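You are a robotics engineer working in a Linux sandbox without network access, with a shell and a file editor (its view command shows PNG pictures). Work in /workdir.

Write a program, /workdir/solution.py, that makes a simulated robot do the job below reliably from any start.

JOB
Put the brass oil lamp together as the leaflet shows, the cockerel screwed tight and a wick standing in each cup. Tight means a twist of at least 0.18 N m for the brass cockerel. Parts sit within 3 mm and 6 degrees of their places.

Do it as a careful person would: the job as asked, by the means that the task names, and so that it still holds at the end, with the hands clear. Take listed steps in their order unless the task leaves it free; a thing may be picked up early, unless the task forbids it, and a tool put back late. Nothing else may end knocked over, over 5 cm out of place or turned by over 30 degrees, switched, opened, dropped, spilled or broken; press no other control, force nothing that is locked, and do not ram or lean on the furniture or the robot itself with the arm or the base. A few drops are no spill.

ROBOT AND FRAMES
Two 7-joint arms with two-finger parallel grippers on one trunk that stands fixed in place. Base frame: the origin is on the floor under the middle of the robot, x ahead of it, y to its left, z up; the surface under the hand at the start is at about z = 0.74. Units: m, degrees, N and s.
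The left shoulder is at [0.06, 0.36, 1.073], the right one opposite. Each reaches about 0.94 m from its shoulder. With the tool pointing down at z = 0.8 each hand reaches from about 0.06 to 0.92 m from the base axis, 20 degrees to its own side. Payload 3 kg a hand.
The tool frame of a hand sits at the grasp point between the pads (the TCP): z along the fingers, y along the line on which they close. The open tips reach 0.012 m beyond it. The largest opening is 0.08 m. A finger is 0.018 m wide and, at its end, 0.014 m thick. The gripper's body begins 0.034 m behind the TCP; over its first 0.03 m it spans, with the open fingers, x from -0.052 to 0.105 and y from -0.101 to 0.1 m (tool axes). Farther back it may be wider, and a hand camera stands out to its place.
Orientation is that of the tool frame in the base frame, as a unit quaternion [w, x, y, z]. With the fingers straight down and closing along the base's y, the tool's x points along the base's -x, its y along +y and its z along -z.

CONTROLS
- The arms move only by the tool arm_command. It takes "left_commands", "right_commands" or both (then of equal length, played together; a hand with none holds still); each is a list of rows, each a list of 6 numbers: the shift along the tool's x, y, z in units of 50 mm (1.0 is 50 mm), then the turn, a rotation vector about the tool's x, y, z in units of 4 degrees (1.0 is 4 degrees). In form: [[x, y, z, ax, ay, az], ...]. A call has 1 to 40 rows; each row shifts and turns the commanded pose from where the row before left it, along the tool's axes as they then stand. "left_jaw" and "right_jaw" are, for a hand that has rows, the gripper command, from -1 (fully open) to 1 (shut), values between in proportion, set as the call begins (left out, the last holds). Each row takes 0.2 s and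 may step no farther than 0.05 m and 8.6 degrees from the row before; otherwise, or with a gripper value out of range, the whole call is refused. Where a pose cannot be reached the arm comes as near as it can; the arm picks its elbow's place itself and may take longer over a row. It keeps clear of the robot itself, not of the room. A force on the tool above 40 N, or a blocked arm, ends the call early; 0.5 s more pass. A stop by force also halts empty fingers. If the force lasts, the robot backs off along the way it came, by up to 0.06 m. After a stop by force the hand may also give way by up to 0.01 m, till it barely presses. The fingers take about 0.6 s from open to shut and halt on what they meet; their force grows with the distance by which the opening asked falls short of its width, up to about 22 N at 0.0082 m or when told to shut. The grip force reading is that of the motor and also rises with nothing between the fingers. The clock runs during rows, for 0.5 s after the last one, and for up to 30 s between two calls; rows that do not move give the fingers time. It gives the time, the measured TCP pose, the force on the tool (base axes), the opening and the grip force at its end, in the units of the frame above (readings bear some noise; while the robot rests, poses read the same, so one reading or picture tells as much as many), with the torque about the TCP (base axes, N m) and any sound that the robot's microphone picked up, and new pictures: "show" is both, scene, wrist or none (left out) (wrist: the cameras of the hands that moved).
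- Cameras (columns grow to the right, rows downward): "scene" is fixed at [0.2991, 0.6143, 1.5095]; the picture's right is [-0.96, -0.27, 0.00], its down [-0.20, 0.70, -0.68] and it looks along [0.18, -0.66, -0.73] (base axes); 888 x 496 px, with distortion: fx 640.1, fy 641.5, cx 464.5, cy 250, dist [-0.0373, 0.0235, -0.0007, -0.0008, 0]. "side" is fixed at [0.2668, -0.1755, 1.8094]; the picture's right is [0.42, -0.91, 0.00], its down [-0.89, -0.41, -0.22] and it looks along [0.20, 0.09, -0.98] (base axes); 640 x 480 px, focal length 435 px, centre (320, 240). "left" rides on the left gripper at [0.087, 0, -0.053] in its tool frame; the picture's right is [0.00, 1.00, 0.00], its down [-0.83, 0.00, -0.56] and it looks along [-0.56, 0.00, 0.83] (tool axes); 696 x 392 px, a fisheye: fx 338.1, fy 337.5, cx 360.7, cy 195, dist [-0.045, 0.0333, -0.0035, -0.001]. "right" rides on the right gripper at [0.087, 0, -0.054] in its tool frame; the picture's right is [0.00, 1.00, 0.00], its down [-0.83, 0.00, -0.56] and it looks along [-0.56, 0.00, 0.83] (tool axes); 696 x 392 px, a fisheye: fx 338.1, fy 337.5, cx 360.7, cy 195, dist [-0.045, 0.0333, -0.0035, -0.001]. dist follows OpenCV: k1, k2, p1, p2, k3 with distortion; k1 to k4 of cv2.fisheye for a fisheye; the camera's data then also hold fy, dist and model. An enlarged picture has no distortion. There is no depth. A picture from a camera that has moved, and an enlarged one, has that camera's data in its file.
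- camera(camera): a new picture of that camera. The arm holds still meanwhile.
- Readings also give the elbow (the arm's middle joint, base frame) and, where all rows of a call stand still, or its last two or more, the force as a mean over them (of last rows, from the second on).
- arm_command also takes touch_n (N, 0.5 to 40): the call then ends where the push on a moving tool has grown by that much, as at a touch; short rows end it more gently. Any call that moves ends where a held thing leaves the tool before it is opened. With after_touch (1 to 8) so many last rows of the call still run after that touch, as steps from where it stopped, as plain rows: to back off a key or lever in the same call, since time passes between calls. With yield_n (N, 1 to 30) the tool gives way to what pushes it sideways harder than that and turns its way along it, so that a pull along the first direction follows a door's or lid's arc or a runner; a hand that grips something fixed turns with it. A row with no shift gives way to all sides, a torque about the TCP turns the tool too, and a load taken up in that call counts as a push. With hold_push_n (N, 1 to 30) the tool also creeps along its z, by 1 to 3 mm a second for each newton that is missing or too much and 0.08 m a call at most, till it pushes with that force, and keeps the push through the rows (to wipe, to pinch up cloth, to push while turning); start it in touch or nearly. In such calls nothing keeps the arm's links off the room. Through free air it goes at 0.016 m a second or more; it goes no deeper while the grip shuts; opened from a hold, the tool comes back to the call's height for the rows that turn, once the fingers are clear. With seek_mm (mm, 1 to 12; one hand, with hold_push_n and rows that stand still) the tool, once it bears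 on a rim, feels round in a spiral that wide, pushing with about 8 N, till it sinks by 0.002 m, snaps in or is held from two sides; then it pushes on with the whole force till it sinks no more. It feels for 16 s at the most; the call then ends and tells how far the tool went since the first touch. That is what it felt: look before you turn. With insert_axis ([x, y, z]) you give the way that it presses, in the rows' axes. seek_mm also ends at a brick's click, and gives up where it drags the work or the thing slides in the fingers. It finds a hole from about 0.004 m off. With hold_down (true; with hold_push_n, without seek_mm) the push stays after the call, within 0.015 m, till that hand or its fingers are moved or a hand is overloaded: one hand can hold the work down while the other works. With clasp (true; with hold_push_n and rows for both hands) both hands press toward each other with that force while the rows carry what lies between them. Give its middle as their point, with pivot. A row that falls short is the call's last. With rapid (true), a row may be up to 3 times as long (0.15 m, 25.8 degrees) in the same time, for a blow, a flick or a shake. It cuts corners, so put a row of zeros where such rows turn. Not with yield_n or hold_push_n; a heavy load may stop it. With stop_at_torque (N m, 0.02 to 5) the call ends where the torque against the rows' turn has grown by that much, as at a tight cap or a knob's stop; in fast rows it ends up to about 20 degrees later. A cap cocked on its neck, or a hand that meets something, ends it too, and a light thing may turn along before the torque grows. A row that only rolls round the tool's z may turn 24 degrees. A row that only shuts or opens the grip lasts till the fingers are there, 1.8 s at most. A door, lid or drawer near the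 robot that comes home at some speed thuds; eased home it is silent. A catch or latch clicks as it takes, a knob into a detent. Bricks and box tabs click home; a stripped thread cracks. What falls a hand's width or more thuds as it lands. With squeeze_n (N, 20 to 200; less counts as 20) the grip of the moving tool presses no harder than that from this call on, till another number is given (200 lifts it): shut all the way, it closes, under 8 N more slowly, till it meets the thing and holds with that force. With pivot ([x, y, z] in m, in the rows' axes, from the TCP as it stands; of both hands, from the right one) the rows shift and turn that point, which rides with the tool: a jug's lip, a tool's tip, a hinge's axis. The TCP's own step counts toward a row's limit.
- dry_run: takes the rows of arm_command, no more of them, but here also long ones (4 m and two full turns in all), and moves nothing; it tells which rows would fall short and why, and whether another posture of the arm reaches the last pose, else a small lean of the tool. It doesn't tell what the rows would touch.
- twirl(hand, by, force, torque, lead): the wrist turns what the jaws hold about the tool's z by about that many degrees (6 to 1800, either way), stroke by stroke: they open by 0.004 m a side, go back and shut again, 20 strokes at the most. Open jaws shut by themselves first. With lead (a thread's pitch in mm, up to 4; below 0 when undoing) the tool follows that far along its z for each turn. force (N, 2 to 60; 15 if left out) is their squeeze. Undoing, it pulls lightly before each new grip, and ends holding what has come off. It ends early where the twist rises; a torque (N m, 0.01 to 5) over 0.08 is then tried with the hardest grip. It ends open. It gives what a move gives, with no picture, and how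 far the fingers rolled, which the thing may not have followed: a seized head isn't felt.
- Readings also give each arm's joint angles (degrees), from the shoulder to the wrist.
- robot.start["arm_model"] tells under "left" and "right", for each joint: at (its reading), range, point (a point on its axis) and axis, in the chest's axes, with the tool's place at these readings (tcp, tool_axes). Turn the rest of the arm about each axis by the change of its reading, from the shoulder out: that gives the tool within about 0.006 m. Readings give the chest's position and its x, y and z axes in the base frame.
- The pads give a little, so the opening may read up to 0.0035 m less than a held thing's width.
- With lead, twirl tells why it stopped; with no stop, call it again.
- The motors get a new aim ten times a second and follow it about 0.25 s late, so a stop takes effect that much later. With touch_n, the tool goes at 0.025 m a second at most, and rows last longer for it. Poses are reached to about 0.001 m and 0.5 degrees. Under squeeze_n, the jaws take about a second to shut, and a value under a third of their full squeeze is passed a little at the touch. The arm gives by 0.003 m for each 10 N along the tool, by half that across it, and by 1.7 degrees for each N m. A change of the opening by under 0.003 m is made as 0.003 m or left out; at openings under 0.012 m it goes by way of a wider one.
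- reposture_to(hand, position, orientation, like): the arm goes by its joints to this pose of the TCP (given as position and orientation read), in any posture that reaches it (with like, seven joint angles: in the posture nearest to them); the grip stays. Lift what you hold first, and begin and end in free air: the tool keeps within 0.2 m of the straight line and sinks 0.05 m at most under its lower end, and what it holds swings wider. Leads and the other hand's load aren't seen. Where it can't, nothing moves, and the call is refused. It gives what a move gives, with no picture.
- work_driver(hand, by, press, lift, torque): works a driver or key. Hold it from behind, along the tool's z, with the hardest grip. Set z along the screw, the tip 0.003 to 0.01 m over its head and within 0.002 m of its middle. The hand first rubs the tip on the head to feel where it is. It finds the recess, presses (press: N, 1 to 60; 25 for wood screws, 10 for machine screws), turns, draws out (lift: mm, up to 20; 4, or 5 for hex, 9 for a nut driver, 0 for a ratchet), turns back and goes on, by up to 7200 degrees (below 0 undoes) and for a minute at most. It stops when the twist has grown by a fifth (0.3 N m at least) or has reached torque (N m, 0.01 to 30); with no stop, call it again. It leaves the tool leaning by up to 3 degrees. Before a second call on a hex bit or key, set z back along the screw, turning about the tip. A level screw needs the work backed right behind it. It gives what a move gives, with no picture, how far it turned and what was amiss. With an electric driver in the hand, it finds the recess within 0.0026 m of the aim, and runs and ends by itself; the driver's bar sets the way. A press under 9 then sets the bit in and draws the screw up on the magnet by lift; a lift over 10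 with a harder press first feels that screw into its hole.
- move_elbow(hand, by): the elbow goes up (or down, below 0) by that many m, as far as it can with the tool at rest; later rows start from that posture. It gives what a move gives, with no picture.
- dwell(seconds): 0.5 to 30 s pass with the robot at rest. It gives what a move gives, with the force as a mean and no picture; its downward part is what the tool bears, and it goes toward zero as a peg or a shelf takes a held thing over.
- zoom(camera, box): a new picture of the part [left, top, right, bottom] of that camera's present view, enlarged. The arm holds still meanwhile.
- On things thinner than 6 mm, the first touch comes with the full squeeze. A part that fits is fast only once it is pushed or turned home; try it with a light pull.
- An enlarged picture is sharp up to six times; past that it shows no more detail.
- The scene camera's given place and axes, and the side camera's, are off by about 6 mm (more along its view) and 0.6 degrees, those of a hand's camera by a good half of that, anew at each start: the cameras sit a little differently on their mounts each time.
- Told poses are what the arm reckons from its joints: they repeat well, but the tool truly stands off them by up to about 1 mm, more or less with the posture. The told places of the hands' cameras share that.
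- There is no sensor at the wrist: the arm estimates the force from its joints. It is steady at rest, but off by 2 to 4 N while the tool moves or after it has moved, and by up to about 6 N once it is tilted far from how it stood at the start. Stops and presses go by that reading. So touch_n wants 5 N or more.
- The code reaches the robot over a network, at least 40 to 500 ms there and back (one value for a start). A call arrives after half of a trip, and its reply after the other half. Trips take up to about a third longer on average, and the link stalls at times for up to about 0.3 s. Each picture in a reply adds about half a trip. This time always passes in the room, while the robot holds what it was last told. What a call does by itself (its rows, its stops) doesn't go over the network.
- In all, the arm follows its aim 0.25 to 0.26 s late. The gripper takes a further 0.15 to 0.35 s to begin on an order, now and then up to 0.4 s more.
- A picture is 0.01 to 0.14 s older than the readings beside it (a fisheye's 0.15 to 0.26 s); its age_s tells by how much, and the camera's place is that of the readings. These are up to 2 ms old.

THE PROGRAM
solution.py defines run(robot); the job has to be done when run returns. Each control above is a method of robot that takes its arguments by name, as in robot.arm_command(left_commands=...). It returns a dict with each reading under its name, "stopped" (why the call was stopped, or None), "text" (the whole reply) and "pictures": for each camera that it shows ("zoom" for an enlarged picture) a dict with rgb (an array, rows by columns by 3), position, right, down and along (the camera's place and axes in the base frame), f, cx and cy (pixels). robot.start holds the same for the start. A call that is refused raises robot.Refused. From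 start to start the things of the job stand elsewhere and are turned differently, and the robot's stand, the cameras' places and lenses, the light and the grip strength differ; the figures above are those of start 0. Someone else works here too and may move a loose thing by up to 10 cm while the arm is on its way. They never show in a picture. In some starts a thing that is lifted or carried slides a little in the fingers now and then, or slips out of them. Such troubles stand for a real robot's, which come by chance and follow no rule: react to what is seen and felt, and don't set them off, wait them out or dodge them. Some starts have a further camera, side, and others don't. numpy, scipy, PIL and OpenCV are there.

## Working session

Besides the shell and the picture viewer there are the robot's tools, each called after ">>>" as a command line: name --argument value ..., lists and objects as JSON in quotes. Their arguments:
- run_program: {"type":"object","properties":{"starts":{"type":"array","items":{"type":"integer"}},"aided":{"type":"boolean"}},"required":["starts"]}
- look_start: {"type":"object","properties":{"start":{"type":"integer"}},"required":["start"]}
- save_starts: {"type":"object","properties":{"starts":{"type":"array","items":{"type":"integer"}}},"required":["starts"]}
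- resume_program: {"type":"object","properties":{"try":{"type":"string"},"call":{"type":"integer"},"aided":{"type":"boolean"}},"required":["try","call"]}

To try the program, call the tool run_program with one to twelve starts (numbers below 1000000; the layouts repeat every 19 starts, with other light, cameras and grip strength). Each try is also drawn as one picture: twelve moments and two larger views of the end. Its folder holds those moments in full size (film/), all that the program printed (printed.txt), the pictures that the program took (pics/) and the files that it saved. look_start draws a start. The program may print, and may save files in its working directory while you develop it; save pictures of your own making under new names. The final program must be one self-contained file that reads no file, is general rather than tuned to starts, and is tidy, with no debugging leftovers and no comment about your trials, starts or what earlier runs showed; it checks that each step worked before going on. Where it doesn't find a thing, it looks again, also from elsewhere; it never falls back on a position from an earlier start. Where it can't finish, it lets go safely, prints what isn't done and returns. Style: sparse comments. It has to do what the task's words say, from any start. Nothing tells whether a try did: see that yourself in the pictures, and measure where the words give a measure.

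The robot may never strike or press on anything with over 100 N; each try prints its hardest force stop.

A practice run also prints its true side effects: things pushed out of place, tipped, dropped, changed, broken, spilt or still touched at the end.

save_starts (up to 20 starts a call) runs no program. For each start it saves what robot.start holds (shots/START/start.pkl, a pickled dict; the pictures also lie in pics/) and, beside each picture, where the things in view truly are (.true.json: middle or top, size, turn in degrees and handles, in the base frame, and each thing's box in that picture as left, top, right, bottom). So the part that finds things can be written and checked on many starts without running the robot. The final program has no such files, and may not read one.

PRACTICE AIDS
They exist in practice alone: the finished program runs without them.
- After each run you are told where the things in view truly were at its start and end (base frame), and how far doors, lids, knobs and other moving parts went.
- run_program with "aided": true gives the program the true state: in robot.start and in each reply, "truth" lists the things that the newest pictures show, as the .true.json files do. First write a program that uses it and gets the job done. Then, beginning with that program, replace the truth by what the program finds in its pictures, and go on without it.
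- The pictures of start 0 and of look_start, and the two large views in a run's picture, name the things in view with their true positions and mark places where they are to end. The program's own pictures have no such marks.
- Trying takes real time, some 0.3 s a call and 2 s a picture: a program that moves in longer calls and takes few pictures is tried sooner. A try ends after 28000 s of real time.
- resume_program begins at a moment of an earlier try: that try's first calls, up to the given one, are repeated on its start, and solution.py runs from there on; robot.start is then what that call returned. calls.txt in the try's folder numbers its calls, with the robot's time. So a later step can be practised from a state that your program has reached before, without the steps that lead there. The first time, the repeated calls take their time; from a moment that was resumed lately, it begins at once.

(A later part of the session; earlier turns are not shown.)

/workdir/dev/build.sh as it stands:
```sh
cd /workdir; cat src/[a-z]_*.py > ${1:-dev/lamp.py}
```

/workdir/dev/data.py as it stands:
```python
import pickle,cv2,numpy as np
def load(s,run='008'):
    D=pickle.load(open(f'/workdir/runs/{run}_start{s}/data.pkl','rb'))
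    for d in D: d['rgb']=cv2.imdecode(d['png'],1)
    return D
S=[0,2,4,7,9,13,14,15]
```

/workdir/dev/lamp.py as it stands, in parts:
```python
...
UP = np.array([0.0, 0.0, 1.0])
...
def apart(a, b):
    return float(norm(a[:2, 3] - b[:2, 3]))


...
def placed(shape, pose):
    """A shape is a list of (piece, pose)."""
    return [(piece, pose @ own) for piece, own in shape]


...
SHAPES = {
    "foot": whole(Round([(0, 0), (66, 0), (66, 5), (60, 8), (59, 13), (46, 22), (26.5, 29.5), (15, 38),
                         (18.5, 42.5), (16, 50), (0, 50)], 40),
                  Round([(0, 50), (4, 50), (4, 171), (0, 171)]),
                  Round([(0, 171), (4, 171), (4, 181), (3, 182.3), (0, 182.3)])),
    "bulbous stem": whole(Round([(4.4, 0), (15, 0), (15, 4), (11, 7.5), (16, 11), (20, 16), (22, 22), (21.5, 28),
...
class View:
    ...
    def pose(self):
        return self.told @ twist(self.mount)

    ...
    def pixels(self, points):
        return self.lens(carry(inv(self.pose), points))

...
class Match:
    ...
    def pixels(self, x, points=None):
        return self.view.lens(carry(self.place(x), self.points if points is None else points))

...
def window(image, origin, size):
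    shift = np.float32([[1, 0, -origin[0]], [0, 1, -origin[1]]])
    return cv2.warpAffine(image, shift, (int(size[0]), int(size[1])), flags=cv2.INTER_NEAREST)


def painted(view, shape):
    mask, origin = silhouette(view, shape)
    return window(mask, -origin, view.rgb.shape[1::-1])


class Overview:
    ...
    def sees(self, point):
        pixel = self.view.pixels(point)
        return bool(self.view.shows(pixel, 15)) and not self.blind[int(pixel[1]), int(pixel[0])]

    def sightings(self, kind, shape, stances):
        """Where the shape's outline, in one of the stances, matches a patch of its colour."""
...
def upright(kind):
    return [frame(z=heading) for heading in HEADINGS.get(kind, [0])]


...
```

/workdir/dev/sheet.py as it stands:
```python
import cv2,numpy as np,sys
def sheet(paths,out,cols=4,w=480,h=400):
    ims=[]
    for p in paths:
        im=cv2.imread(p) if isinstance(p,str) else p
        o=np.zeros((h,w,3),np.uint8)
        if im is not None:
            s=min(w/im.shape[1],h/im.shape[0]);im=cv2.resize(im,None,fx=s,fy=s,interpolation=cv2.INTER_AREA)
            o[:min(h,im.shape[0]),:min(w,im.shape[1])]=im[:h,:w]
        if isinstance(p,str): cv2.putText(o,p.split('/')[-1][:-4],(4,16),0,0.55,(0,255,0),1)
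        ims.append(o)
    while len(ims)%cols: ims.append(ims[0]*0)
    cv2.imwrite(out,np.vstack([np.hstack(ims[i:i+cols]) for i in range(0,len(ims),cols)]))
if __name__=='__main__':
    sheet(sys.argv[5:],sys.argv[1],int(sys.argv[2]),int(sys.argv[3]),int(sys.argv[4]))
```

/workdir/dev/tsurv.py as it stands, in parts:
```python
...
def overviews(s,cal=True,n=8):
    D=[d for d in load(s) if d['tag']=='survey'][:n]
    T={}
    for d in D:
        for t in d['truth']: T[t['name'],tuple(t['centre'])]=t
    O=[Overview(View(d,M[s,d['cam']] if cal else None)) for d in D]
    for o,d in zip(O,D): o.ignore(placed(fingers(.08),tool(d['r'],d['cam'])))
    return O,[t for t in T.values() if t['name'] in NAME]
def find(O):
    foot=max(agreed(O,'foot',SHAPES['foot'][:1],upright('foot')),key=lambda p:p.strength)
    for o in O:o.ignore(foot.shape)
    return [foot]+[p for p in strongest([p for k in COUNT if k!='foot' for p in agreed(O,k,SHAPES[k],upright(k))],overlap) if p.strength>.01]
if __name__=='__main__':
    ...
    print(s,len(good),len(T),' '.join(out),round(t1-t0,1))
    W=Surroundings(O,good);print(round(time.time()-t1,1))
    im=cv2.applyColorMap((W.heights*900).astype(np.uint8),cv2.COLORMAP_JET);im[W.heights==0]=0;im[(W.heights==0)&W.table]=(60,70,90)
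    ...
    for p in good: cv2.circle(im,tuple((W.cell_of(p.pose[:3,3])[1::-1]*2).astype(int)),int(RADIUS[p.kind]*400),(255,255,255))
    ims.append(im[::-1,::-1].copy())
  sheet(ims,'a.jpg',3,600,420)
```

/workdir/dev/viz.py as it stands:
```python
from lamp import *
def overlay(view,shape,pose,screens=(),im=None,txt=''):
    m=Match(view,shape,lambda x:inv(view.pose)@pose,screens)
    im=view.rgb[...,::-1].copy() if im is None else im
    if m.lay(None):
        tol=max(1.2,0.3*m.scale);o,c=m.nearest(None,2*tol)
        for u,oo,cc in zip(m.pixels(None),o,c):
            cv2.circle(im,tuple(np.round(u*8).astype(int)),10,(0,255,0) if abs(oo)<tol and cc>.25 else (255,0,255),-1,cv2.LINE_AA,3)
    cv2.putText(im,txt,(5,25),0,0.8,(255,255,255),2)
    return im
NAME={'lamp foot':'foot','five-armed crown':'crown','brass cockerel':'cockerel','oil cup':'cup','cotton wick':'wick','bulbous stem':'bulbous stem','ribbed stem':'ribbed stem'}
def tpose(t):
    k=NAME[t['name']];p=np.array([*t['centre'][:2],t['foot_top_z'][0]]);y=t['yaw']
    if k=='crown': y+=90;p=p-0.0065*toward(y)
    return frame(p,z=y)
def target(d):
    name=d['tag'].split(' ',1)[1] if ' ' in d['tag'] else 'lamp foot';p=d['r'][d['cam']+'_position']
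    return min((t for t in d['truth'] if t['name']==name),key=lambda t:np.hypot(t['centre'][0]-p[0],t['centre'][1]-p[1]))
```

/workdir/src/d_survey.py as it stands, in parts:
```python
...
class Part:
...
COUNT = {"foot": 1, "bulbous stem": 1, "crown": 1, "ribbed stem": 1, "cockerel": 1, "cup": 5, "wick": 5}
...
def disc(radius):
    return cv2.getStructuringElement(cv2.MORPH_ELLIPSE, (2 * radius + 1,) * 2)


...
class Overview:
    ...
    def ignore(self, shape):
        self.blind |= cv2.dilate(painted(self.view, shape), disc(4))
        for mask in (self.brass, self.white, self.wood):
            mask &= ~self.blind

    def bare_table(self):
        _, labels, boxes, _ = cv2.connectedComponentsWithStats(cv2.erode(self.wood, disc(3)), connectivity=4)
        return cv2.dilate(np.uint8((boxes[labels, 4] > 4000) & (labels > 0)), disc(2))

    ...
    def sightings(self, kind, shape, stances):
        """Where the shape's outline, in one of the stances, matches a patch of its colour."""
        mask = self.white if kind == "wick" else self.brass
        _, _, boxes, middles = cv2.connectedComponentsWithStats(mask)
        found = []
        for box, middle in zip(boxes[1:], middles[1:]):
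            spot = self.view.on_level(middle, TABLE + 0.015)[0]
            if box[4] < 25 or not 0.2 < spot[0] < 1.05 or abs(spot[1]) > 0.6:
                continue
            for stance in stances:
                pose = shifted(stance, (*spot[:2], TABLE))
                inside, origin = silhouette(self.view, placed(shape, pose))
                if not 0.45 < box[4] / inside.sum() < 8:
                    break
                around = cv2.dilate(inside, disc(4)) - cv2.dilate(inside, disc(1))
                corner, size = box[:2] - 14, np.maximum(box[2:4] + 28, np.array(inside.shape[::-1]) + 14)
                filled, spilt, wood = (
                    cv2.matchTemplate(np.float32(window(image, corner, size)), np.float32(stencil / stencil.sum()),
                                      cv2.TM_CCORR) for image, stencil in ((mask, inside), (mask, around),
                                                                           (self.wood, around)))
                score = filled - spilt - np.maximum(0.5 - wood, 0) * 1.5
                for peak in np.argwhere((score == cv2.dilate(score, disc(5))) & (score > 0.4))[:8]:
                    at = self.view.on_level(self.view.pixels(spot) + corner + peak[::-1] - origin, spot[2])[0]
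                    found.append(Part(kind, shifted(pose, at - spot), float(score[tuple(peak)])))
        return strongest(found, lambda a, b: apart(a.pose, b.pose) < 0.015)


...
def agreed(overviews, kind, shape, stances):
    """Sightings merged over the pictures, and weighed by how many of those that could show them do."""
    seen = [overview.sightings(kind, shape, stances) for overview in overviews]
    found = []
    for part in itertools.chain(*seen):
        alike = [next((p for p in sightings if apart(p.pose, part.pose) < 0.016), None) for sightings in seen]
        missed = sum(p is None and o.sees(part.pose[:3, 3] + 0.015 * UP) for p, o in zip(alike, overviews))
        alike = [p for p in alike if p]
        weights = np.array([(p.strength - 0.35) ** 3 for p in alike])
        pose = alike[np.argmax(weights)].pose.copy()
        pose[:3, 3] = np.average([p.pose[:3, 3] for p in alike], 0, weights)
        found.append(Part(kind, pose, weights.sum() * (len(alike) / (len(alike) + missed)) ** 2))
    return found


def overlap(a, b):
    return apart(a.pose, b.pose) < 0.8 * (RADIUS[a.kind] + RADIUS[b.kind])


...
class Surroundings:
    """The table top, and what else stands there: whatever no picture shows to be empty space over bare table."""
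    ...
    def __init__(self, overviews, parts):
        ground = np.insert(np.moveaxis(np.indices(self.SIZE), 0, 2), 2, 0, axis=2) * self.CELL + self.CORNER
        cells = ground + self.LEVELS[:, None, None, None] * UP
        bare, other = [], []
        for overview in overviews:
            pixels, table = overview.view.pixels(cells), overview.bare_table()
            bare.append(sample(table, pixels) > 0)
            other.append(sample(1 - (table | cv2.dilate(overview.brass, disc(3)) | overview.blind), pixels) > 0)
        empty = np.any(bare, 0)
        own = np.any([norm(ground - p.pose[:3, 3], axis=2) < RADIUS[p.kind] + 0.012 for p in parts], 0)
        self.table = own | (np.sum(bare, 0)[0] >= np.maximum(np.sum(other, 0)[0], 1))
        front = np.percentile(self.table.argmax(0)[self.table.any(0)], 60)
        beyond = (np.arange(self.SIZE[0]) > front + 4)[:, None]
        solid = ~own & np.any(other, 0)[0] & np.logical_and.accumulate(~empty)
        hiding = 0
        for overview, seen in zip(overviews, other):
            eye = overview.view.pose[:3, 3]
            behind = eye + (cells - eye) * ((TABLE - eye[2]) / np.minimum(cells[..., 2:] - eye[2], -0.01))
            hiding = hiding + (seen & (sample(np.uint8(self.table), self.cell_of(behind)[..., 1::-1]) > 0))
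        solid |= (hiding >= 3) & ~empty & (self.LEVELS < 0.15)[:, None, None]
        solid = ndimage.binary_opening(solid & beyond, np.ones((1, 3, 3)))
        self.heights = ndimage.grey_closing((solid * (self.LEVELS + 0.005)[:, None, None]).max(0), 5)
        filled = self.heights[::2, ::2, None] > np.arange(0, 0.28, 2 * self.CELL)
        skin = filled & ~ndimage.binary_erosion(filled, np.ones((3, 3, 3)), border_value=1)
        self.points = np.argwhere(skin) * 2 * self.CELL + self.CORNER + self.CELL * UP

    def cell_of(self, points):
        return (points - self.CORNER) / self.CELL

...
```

View /workdir/start0/pics/000_scene.png

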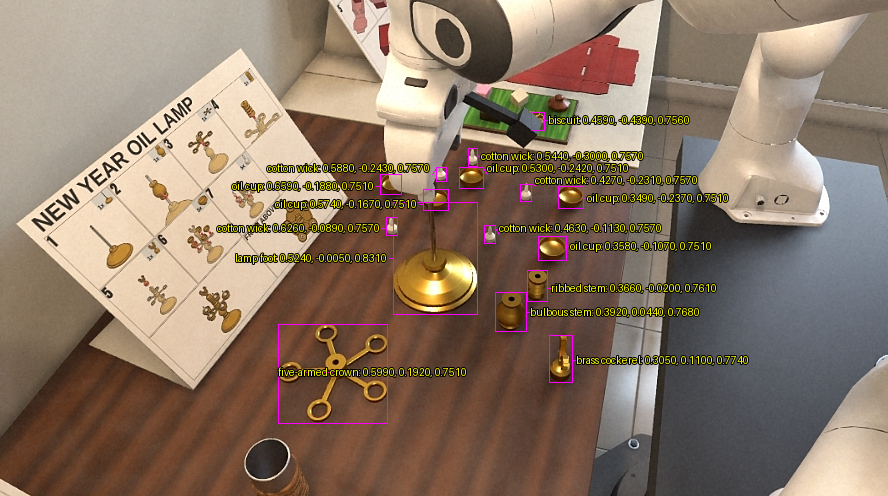

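View /workdir/dev/lay.png

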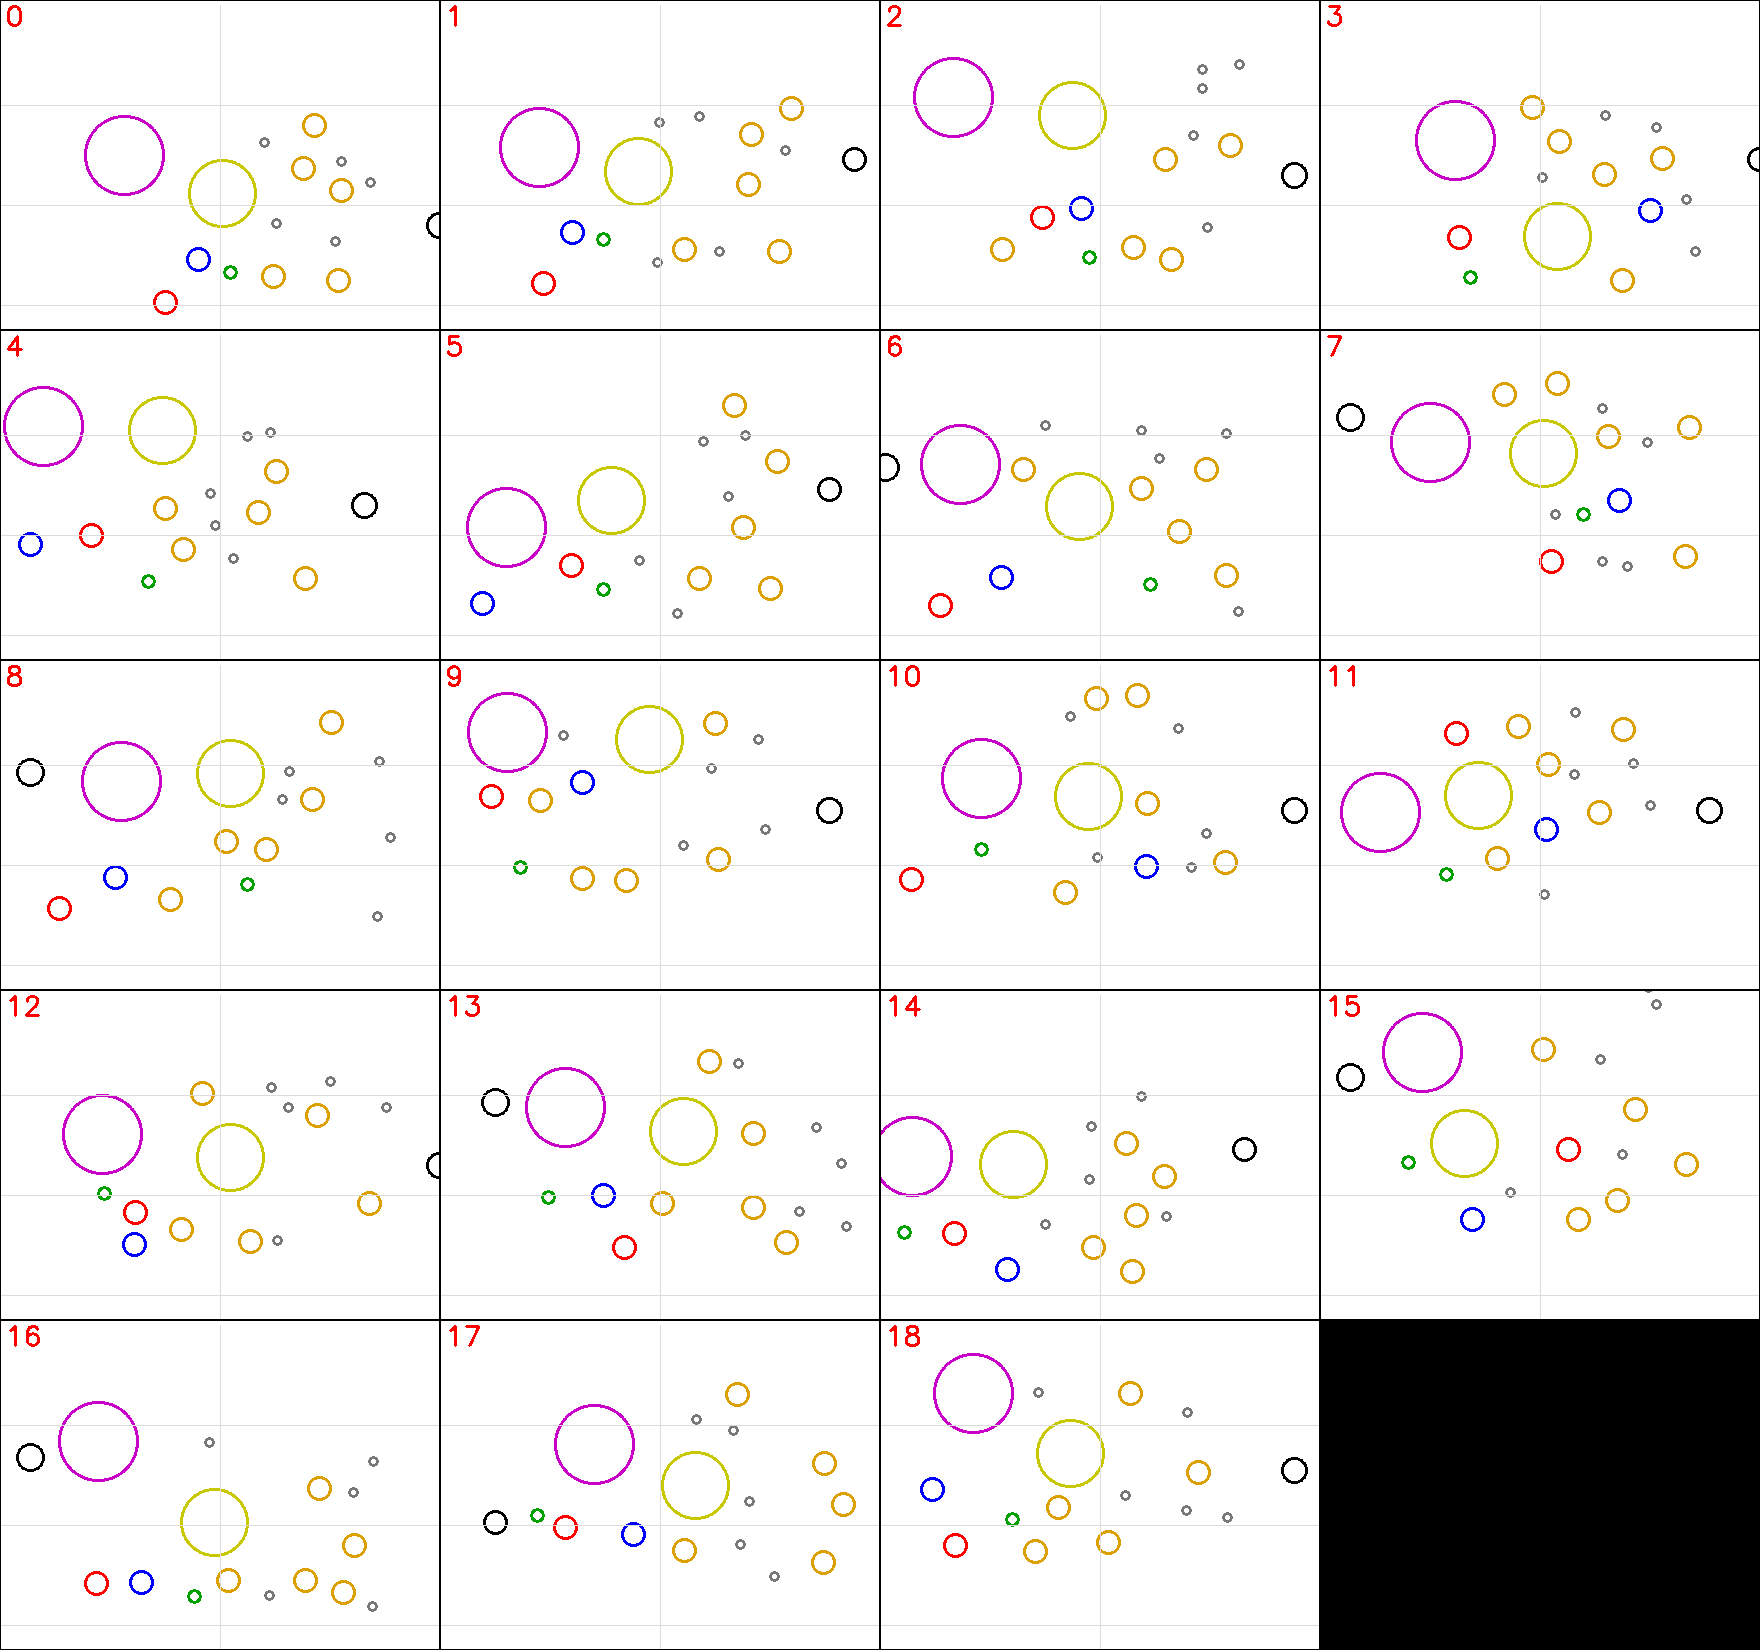

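```bash
cd /workdir; sh dev/build.sh; cd dev; python tsurv.py
```

```text
0 14 15 foo:0.75/2 cup:0.98/2 cup:0.95/2 cup:0.85/1 wic:0.75/2 wic:0.64/3 wic:0.58/3 wic:0.52/2 wic:0.51/1 rib:0.48/2 cup:0.46/1 cro:0.45/2/y-2 cup:0.35/1 !!rib:0.16/1 bul:0.16/1 !!wic:0.05/262 !!wic:0.04/410 !!wic:0.04/399 !!wic:0.03/327 !!wic:0.03/370 !!wic:0.02/310 !!wic:0.02/231 !!wic:0.02/288 !!wic:0.02/275 !!cup:0.02/174 !!wic:0.02/388 !!wic:0.01/212 3.1
1.4
2 14 15 foo:0.88/2 cup:0.95/2 cup:0.88/2 wic:0.84/2 bul:0.73/1 wic:0.72/2 cro:0.71/1/y-1 wic:0.59/2 wic:0.54/2 cup:0.46/1 wic:0.45/2 cup:0.39/2 cup:0.37/1 rib:0.31/2 !!rib:0.20/2 !!wic:0.07/317 !!wic:0.03/240 !!wic:0.02/262 !!wic:0.02/230 !!wic:0.02/367 !!cup:0.02/151 !!wic:0.02/352 !!wic:0.01/336 !!wic:0.01/193 !!wic:0.01/286 2.7
1.3
4 15 15 foo:0.80/2 bul:0.91/1 cup:0.91/2 wic:0.70/1 cup:0.69/2 cup:0.69/2 cup:0.67/1 wic:0.62/2 wic:0.58/1 cro:0.57/0/y-2 rib:0.55/1 wic:0.55/2 wic:0.53/1 coc:0.44/1/y-17 cup:0.39/1 !!wic:0.04/191 !!wic:0.03/143 !!wic:0.03/191 !!wic:0.01/145 2.7
1.2
7 15 15 foo:0.72/2 bul:0.85/2 cup:0.77/2 cup:0.77/4 cup:0.77/2 wic:0.65/2 cup:0.63/1 cup:0.62/3 wic:0.55/1 wic:0.54/2 wic:0.44/3 wic:0.37/1 cro:0.37/2/y-2 rib:0.28/3 coc:0.26/0/y175 !!wic:0.04/170 !!wic:0.03/319 !!wic:0.03/207 !!wic:0.03/236 !!wic:0.03/337 !!wic:0.02/146 !!cup:0.02/141 !!wic:0.01/256 !!wic:0.01/350 !!wic:0.01/280 2.5
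1.2
9 15 15 foo:0.73/2 bul:1.02/1 cup:0.88/1 cup:0.84/1 rib:0.83/1 wic:0.82/2 cup:0.80/2 wic:0.79/1 cup:0.73/1 cup:0.72/1 wic:0.64/1 wic:0.60/2 cro:0.59/0/y-1 wic:0.55/1 coc:0.38/1/y0 !!wic:0.06/238 !!wic:0.03/222 !!cup:0.03/161 !!wic:0.02/136 !!wic:0.02/242 !!wic:0.01/227 2.5
1.2
13 14 15 foo:0.92/4 cup:0.99/3 cup:0.87/2 cup:0.86/2 bul:0.85/3 rib:0.82/4 wic:0.76/2 cup:0.69/3 wic:0.63/1 wic:0.58/3 wic:0.53/2 cup:0.36/2 cro:0.35/4/y-1 wic:0.33/2 !!rib:0.11/4 !!wic:0.05/291 !!wic:0.03/146 !!wic:0.02/99 !!wic:0.02/221 !!wic:0.02/99 !!wic:0.01/147 !!wic:0.01/297 !!cup:0.01/108 !!wic:0.01/187 !!wic:0.01/180 2.4
1.2
14 14 15 foo:0.99/2 wic:0.82/2 cup:0.76/1 wic:0.75/2 wic:0.63/1 wic:0.56/2 cup:0.52/1 bul:0.50/2 wic:0.48/1 cup:0.40/1 cup:0.40/3 cro:0.35/2/y-1 rib:0.35/3 cup:0.32/1 !!rib:0.12/3 !!wic:0.03/136 !!wic:0.02/160 !!cup:0.02/131 2.2
1.1
15 14 15 foo:0.86/2 wic:0.90/2 cup:0.86/2 cup:0.82/2 cup:0.71/2 wic:0.69/2 wic:0.63/2 cro:0.58/1/y0 cup:0.56/3 rib:0.50/2 cup:0.44/2 wic:0.31/3 bul:0.31/1 wic:0.29/4 !!rib:0.24/2 !!cup:0.03/156 !!wic:0.03/140 !!wic:0.02/218 !!wic:0.02/104 !!wic:0.02/304 !!wic:0.01/106 !!wic:0.01/140 2.1
1.2
```

```bash
cd /workdir/dev; cat > t1.py <<'E'
from tsurv import *
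ims=[]
for s in (0,2,13,14,15):
    O,T=overviews(s)
    for name in ('brass cockerel','bulbous stem'):
        t=[t for t in T if t['name']==name][0];P=tpose(t)
        for k in (NAME[name],'ribbed stem'):
            print(s,name,k,[ [round(p.strength,2) for p in o.sightings(k,SHAPES[k],upright(k)) if apart(p.pose,P)<.016] if o.sees(P[:3,3]+.015*UP) else '-' for o in O])
        for o in O:
            if o.sees(P[:3,3]+.015*UP) and s in(0,13):
                u=o.view.pixels(P[:3,3]+.03*UP).astype(int);c=window(o.view.rgb[...,::-1].copy(),u-40,(80,80));m=window(o.brass*255,u-40,(80,80));w=window(o.wood*255,u-40,(80,80));p=window(painted(o.view,placed(SHAPES[NAME[name]],P))*255,u-40,(80,80))
                ims.append(np.hstack([c,np.dstack([w//2,p,m])]))
sheet(ims,'a.jpg',5,320,160)
E
python t1.py
```

```text
0 brass cockerel cockerel ['-', '-', [0.81], [0.85], [0.64], [], [0.57], '-']
0 brass cockerel ribbed stem ['-', '-', [0.73], [0.73], [0.66], [0.52], [0.62], '-']
0 bulbous stem bulbous stem ['-', '-', [0.91], [0.91], '-', [], '-', '-']
0 bulbous stem ribbed stem ['-', '-', [0.52], [0.52, 0.48], '-', [0.57], '-', '-']
2 brass cockerel cockerel [[0.81], [0.74], [0.75], [0.79], [], '-', '-', '-']
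2 brass cockerel ribbed stem [[0.72], [0.69], [0.71], [0.76], [0.45], '-', '-', '-']
2 bulbous stem bulbous stem [[0.88], [0.93], [0.92], [0.94], '-', '-', '-', '-']
2 bulbous stem ribbed stem [[0.54], [0.49, 0.46], [0.48, 0.46], [0.47, 0.45], '-', '-', '-', '-']
13 brass cockerel cockerel ['-', '-', [0.71], [0.77], [0.66], [], [], '-']
13 brass cockerel ribbed stem ['-', '-', [0.61], [0.68], [0.66], [0.64], [0.46], '-']
13 bulbous stem bulbous stem [[0.91], [0.91], [0.93], [0.94], [0.82], '-', '-', []]
13 bulbous stem ribbed stem [[0.47], [0.49, 0.48], [0.49], [0.47, 0.47], [0.69], '-', '-', []]
14 brass cockerel cockerel ['-', [0.66], [0.76], [0.75], [0.63], '-', [], '-']
14 brass cockerel ribbed stem ['-', [0.67], [0.62], [0.82], [0.62], '-', [], '-']
14 bulbous stem bulbous stem ['-', '-', [0.85], [0.91], [0.77], [0.83], [0.63], '-']
14 bulbous stem ribbed stem ['-', '-', [0.41], [0.54, 0.53], [0.71], [0.77], [0.71], '-']
15 brass cockerel cockerel [[0.67], [0.71], '-', [0.81], [0.64], [], [], [0.61]]
15 brass cockerel ribbed stem [[0.65], [0.71], '-', [0.79], [0.66], [0.63], [0.46], [0.63]]
15 bulbous stem bulbous stem [[0.88], [0.64], [0.87], [0.91], '-', '-', [], '-']
15 bulbous stem ribbed stem [[0.55], [0.58], [0.55], [0.49, 0.49], '-', '-', [0.49], '-']
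```

View /workdir/dev/a.jpg

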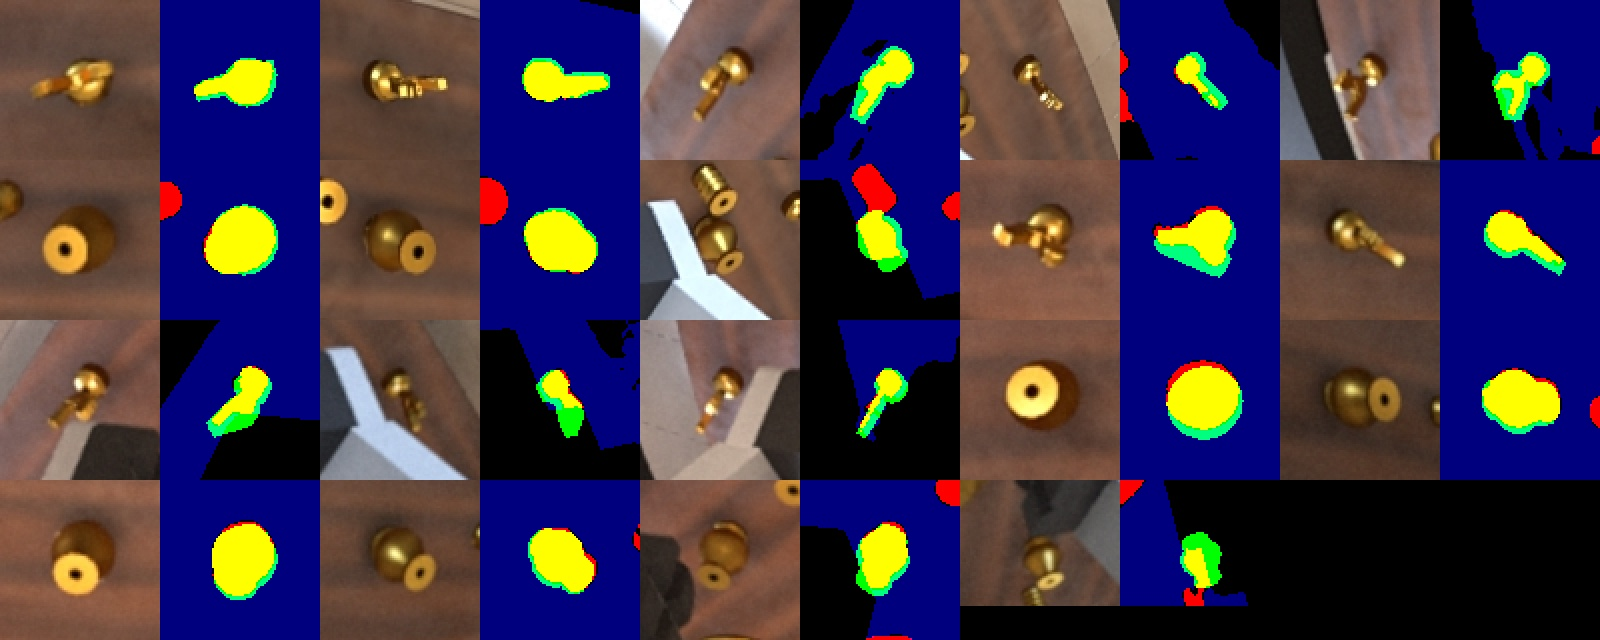

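```bash
cd /workdir/dev; sed -i 's/if not 0.45 < box\[4\] \/ inside.sum() < 8:/if not 0.3 < box[4] \/ inside.sum() < 8:/' ../src/d_survey.py; cd ..; sh dev/build.sh; cd dev; cat > t1.py <<'E'
from tsurv import *
C={}
for s in S:
  for cal in (1,0):
    O,T=overviews(s,cal)
    foot=max(agreed(O,'foot',SHAPES['foot'][:1],upright('foot')),key=lambda p:p.strength)
    for o in O:o.ignore(foot.shape)
    L=[]
    for k in COUNT:
        if k=='foot':continue
        seen=[o.sightings(k,SHAPES[k],upright(k)) for o in O]
        for part in itertools.chain(*seen):
            alike=[next((p for p in ss if apart(p.pose,part.pose)<.016),None) for ss in seen]
            missed=sum(p is None and o.sees(part.pose[:3,3]+.015*UP) for p,o in zip(alike,O))
            t=min(T,key=lambda t:apart(tpose(t),part.pose));d=apart(tpose(t),part.pose)
            L.append((k,sorted([p.strength for p in alike if p])[::-1],missed,NAME[t['name']] if d<.03 else None,tuple(t['centre']),d))
    C[s,cal]=L
pickle.dump(C,open('sight.pkl','wb'))
E
python t1.py
cat > t2.py <<'E'
import pickle,numpy as np
C=pickle.load(open('sight.pkl','rb'))
F={'old':lambda s,m:((s-.35)**3).sum()*(len(s)/(len(s)+m))**2,
'p3':lambda s,m:((s-.35)**3).sum()*(len(s)/(len(s)+m)),
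'p5':lambda s,m:((s-.35)**5).sum()*(len(s)/(len(s)+m)),
'p5n':lambda s,m:((s-.35)**5).sum(),
'top2':lambda s,m:np.r_[s,.3,.3][:2].mean()-.3,
'top3':lambda s,m:np.r_[s,.3,.3][:3].mean()-.3,
'top3m':lambda s,m:np.r_[s,.4,.4][:3].mean()-.3-.015*m,
'top2m':lambda s,m:np.r_[s,.4,.4][:2].mean()-.3-.02*m,
}
for n,f in F.items():
  for cal in (1,0):
    cls=[];tr=[];fa=[]
    for (s,c),L in C.items():
        if c!=cal:continue
        B={};false=0
        for k,sc,m,tk,cen,d in L:
            v=f(np.array(sc),m)
            if tk is None: false=max(false,v)
            else: B.setdefault((tk,cen),{});B[tk,cen][k]=max(B[tk,cen].get(k,0),v)
        for (tk,cen),b in B.items():
            cls.append((round(b.get(tk,0)/max([1e-6]+[v for k,v in b.items() if k!=tk]),2),tk[:3]));tr.append((round(b.get(tk,0),3),tk[:3]))
        fa.append(round(false,3))
    print(n,cal,[(float(a),b) for a,b in sorted(cls)[:4]],[(float(a),b) for a,b in sorted(tr)[:3]],[float(x) for x in sorted(fa)[-3:]])
E
python t2.py
```

```text
old 1 [(0.94, 'coc'), (1.09, 'coc'), (1.16, 'bul'), (1.17, 'coc')] [(0.13, 'coc'), (0.156, 'bul'), (0.177, 'coc')] [0.061, 0.076, 0.107]
old 0 [(0.67, 'bul'), (0.93, 'coc'), (1.18, 'coc'), (1.19, 'coc')] [(0.144, 'coc'), (0.15, 'bul'), (0.174, 'wic')] [0.06, 0.083, 0.122]
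p3 1 [(1.09, 'coc'), (1.16, 'bul'), (1.17, 'coc'), (1.18, 'coc')] [(0.157, 'coc'), (0.177, 'coc'), (0.234, 'bul')] [0.089, 0.091, 0.128]
p3 0 [(0.8, 'bul'), (1.16, 'coc'), (1.18, 'coc'), (1.19, 'coc')] [(0.173, 'coc'), (0.186, 'coc'), (0.239, 'coc')] [0.088, 0.099, 0.146]
p5 1 [(0.94, 'coc'), (1.26, 'bul'), (1.29, 'coc'), (1.5, 'coc')] [(0.022, 'coc'), (0.024, 'coc'), (0.041, 'coc')] [0.02, 0.024, 0.026]
p5 0 [(0.93, 'bul'), (1.11, 'coc'), (1.3, 'coc'), (1.51, 'coc')] [(0.025, 'coc'), (0.026, 'coc'), (0.038, 'coc')] [0.023, 0.024, 0.032]
p5n 1 [(0.94, 'coc'), (1.26, 'bul'), (1.29, 'coc'), (1.5, 'coc')] [(0.024, 'coc'), (0.027, 'coc'), (0.041, 'coc')] [0.031, 0.04, 0.057]
p5n 0 [(1.11, 'coc'), (1.13, 'bul'), (1.3, 'coc'), (1.54, 'coc')] [(0.025, 'coc'), (0.032, 'coc'), (0.038, 'coc')] [0.039, 0.04, 0.045]
top2 1 [(1.01, 'bul'), (1.03, 'coc'), (1.04, 'coc'), (1.04, 'coc')] [(0.442, 'coc'), (0.455, 'coc'), (0.467, 'coc')] [0.459, 0.464, 0.501]
top2 0 [(1.0, 'bul'), (1.04, 'coc'), (1.04, 'coc'), (1.05, 'cup')] [(0.446, 'coc'), (0.464, 'coc'), (0.466, 'coc')] [0.4, 0.457, 0.477]
top3 1 [(1.06, 'coc'), (1.06, 'coc'), (1.07, 'bul'), (1.07, 'coc')] [(0.407, 'bul'), (0.414, 'coc'), (0.425, 'coc')] [0.328, 0.334, 0.362]
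top3 0 [(1.06, 'bul'), (1.06, 'coc'), (1.07, 'coc'), (1.09, 'coc')] [(0.413, 'coc'), (0.439, 'coc'), (0.446, 'coc')] [0.336, 0.336, 0.375]
top3m 1 [(1.06, 'coc'), (1.06, 'coc'), (1.07, 'bul'), (1.07, 'coc')] [(0.41, 'coc'), (0.414, 'coc'), (0.425, 'bul')] [0.31, 0.319, 0.347]
top3m 0 [(1.04, 'bul'), (1.06, 'coc'), (1.07, 'coc'), (1.08, 'coc')] [(0.413, 'coc'), (0.424, 'coc'), (0.446, 'coc')] [0.321, 0.321, 0.36]
top2m 1 [(1.01, 'bul'), (1.03, 'coc'), (1.04, 'coc'), (1.04, 'coc')] [(0.435, 'coc'), (0.442, 'coc'), (0.467, 'coc')] [0.384, 0.421, 0.439]
top2m 0 [(0.97, 'bul'), (1.03, 'cup'), (1.04, 'coc'), (1.04, 'coc')] [(0.446, 'coc'), (0.45, 'coc'), (0.464, 'coc')] [0.377, 0.38, 0.457]
```

```bash
cd /workdir; python - <<'E'
import re
p='src/d_survey.py';s=open(p).read()
old=s[s.index("        weights = np.array([(p.strength - 0.35) ** 3"):s.index("def overlap")]
new='''        scores = np.array([p.strength for p in alike])
        pose = alike[np.argmax(scores)].pose.copy()
        pose[:3, 3] = np.average([p.pose[:3, 3] for p in alike], 0, (scores - 0.35) ** 3)
        found.append(Part(kind, pose, np.sort([0.4, 0.4, *scores])[-3:].mean() - 0.015 * missed))
    return found


'''
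s=s.replace(old,new)
open(p,'w').write(s)
E
sh dev/build.sh; cd dev; cat > t3.py <<'E'
from tsurv import *
ims=[]
for s in (7,13,15):
    O,T=overviews(s)
    D=[d for d in load(s) if d['tag']=='survey']
    tubes={tuple(t['centre']):t for d in D for t in d['truth'] if t['name'] not in NAME}
    print(s,[(t['name'],t['centre'],t['size']) for t in tubes.values() if t['centre'][1]>0])
    t=min([t for t in tubes.values() if 'tube' in t['name'] and t['centre'][1]>0 and t['size'][2]>.1],key=lambda t:t['centre'][1])
    P=np.array(t['centre'])
    for o in O:
        if o.sees(P):
            u=o.view.pixels(P).astype(int);c=window(o.view.rgb[...,::-1].copy(),u-90,(180,180));m=window(o.brass*255,u-90,(180,180));w=window(o.wood*255,u-90,(180,180));p=window(o.bare_table()*128,u-90,(180,180))
            ims.append(np.hstack([c,np.dstack([w//2,p,m])]))
sheet(ims,'a.jpg',4,400,200)
E
python t3.py
```

```text
7 [('pittu tube', [0.735, 0.38, 0.802], [0.053, 0.053, 0.125]), ('sieve disc', [0.555, 0.38, 0.752], [0.047, 0.047, 0.024]), ('pittu tube', [0.735, 0.465, 0.802], [0.053, 0.053, 0.125])]
13 [('pittu tube', [0.685, 0.33, 0.802], [0.053, 0.053, 0.125]), ('sieve disc', [0.505, 0.33, 0.752], [0.047, 0.047, 0.024]), ('sieve disc', [0.505, 0.415, 0.752], [0.047, 0.047, 0.024]), ('pittu tube', [0.685, 0.415, 0.802], [0.053, 0.053, 0.125])]
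15 [('pittu tube', [0.735, 0.38, 0.802], [0.053, 0.053, 0.125]), ('sieve disc', [0.555, 0.38, 0.752], [0.047, 0.047, 0.024]), ('pittu tube', [0.735, 0.465, 0.802], [0.053, 0.053, 0.125])]
```

View /workdir/dev/a.jpg

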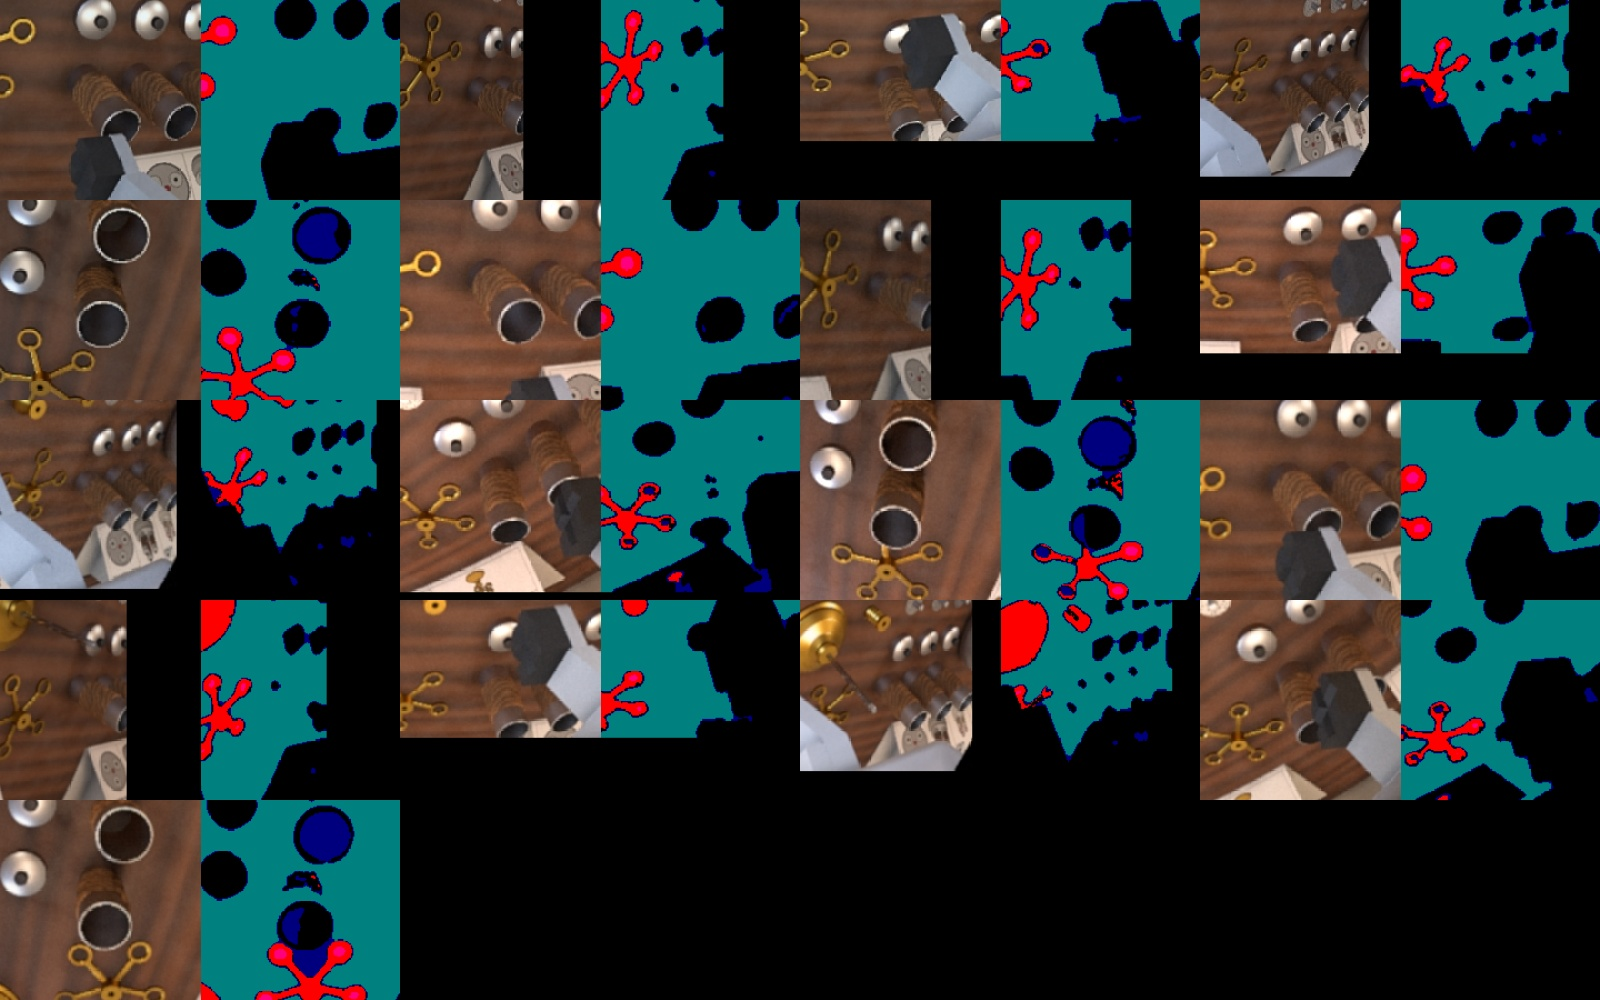

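```bash
cd /workdir; python - <<'E'
p='src/d_survey.py';s=open(p).read()
old=s[s.index("        solid |= (hiding >= 3)"):s.index("        filled = self.heights")]
new='''        raised = (hiding >= 2) & (np.sum(other, 0) >= 3) & ~empty & (self.LEVELS < 0.15)[:, None, None]
        solid, raised = (ndimage.binary_opening(v & beyond, np.ones((1, 3, 3))) for v in (solid, raised))
        solid |= ndimage.binary_dilation(raised, disc(2)[None]) & ~own
        self.heights = ndimage.grey_closing((solid * (self.LEVELS + 0.005)[:, None, None]).max(0), 5)
'''
s=s.replace(old,new)
open(p,'w').write(s)
p='dev/tsurv.py';s=open(p).read()
s=s.replace("if p.strength>.01]","if p.strength>.6]")
s=s.replace("    W=Surroundings(O,good)","    for o in O:\n        for p in good:o.ignore(p.shape)\n    W=Surroundings(O,good)")
s=s.replace("    ims.append(im[::-1","    for t in {tuple(t['centre']):t for d in load(s) for t in d['truth'] if t['name'] not in NAME}.values(): cv2.circle(im,tuple((W.cell_of(np.array(t['centre']))[1::-1]*2).astype(int)),int(t['size'][0]*200),(255,0,255))\n    ims.append(im[::-1")
open(p,'w').write(s)
E
sh dev/build.sh; cd dev; python tsurv.py | cut -c1-330
```

```text
0 15 15 foo:0.94/2 wic:0.93/2 cup:0.92/2 cup:0.92/2 cup:0.91/1 wic:0.89/3 rib:0.88/2 cup:0.88/1 wic:0.87/1 wic:0.85/3 wic:0.85/2 cup:0.84/1 cro:0.84/2/y-2 coc:0.77/0/y-6 bul:0.73/1 !!wic:0.61/399 !!wic:0.61/410 !!wic:0.60/262 3.2
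1.5
2 15 15 foo:0.90/2 bul:0.93/1 wic:0.93/2 cup:0.92/2 wic:0.90/2 cro:0.89/1/y-1 wic:0.89/2 cup:0.89/2 wic:0.88/2 wic:0.86/2 rib:0.86/2 cup:0.85/1 cup:0.82/1 cup:0.81/2 coc:0.77/1/y-175 !!wic:0.61/317 3.3
1.6
4 15 15 foo:0.91/2 bul:0.94/1 cup:0.93/1 cup:0.92/2 cup:0.91/2 wic:0.89/1 cup:0.89/2 cup:0.88/1 wic:0.87/1 rib:0.87/1 wic:0.86/2 wic:0.86/2 wic:0.86/1 cro:0.86/0/y-2 coc:0.80/1/y-17 3.3
1.5Traceback (most recent call last):
  File "/workdir/dev/tsurv.py", line 36, in <module>
    for t in {tuple(t['centre']):t for d in load(s) for t in d['truth'] if t['name'] not in NAME}.values(): cv2.circle(im,tuple((W.cell_of(np.array(t['centre']))[1::-1]*2).astype(int)),int(t['size'][0]*200),(255,0,255))
                                                                                                                                                                                             ~^^^^^^^^
KeyError: 'size'
```

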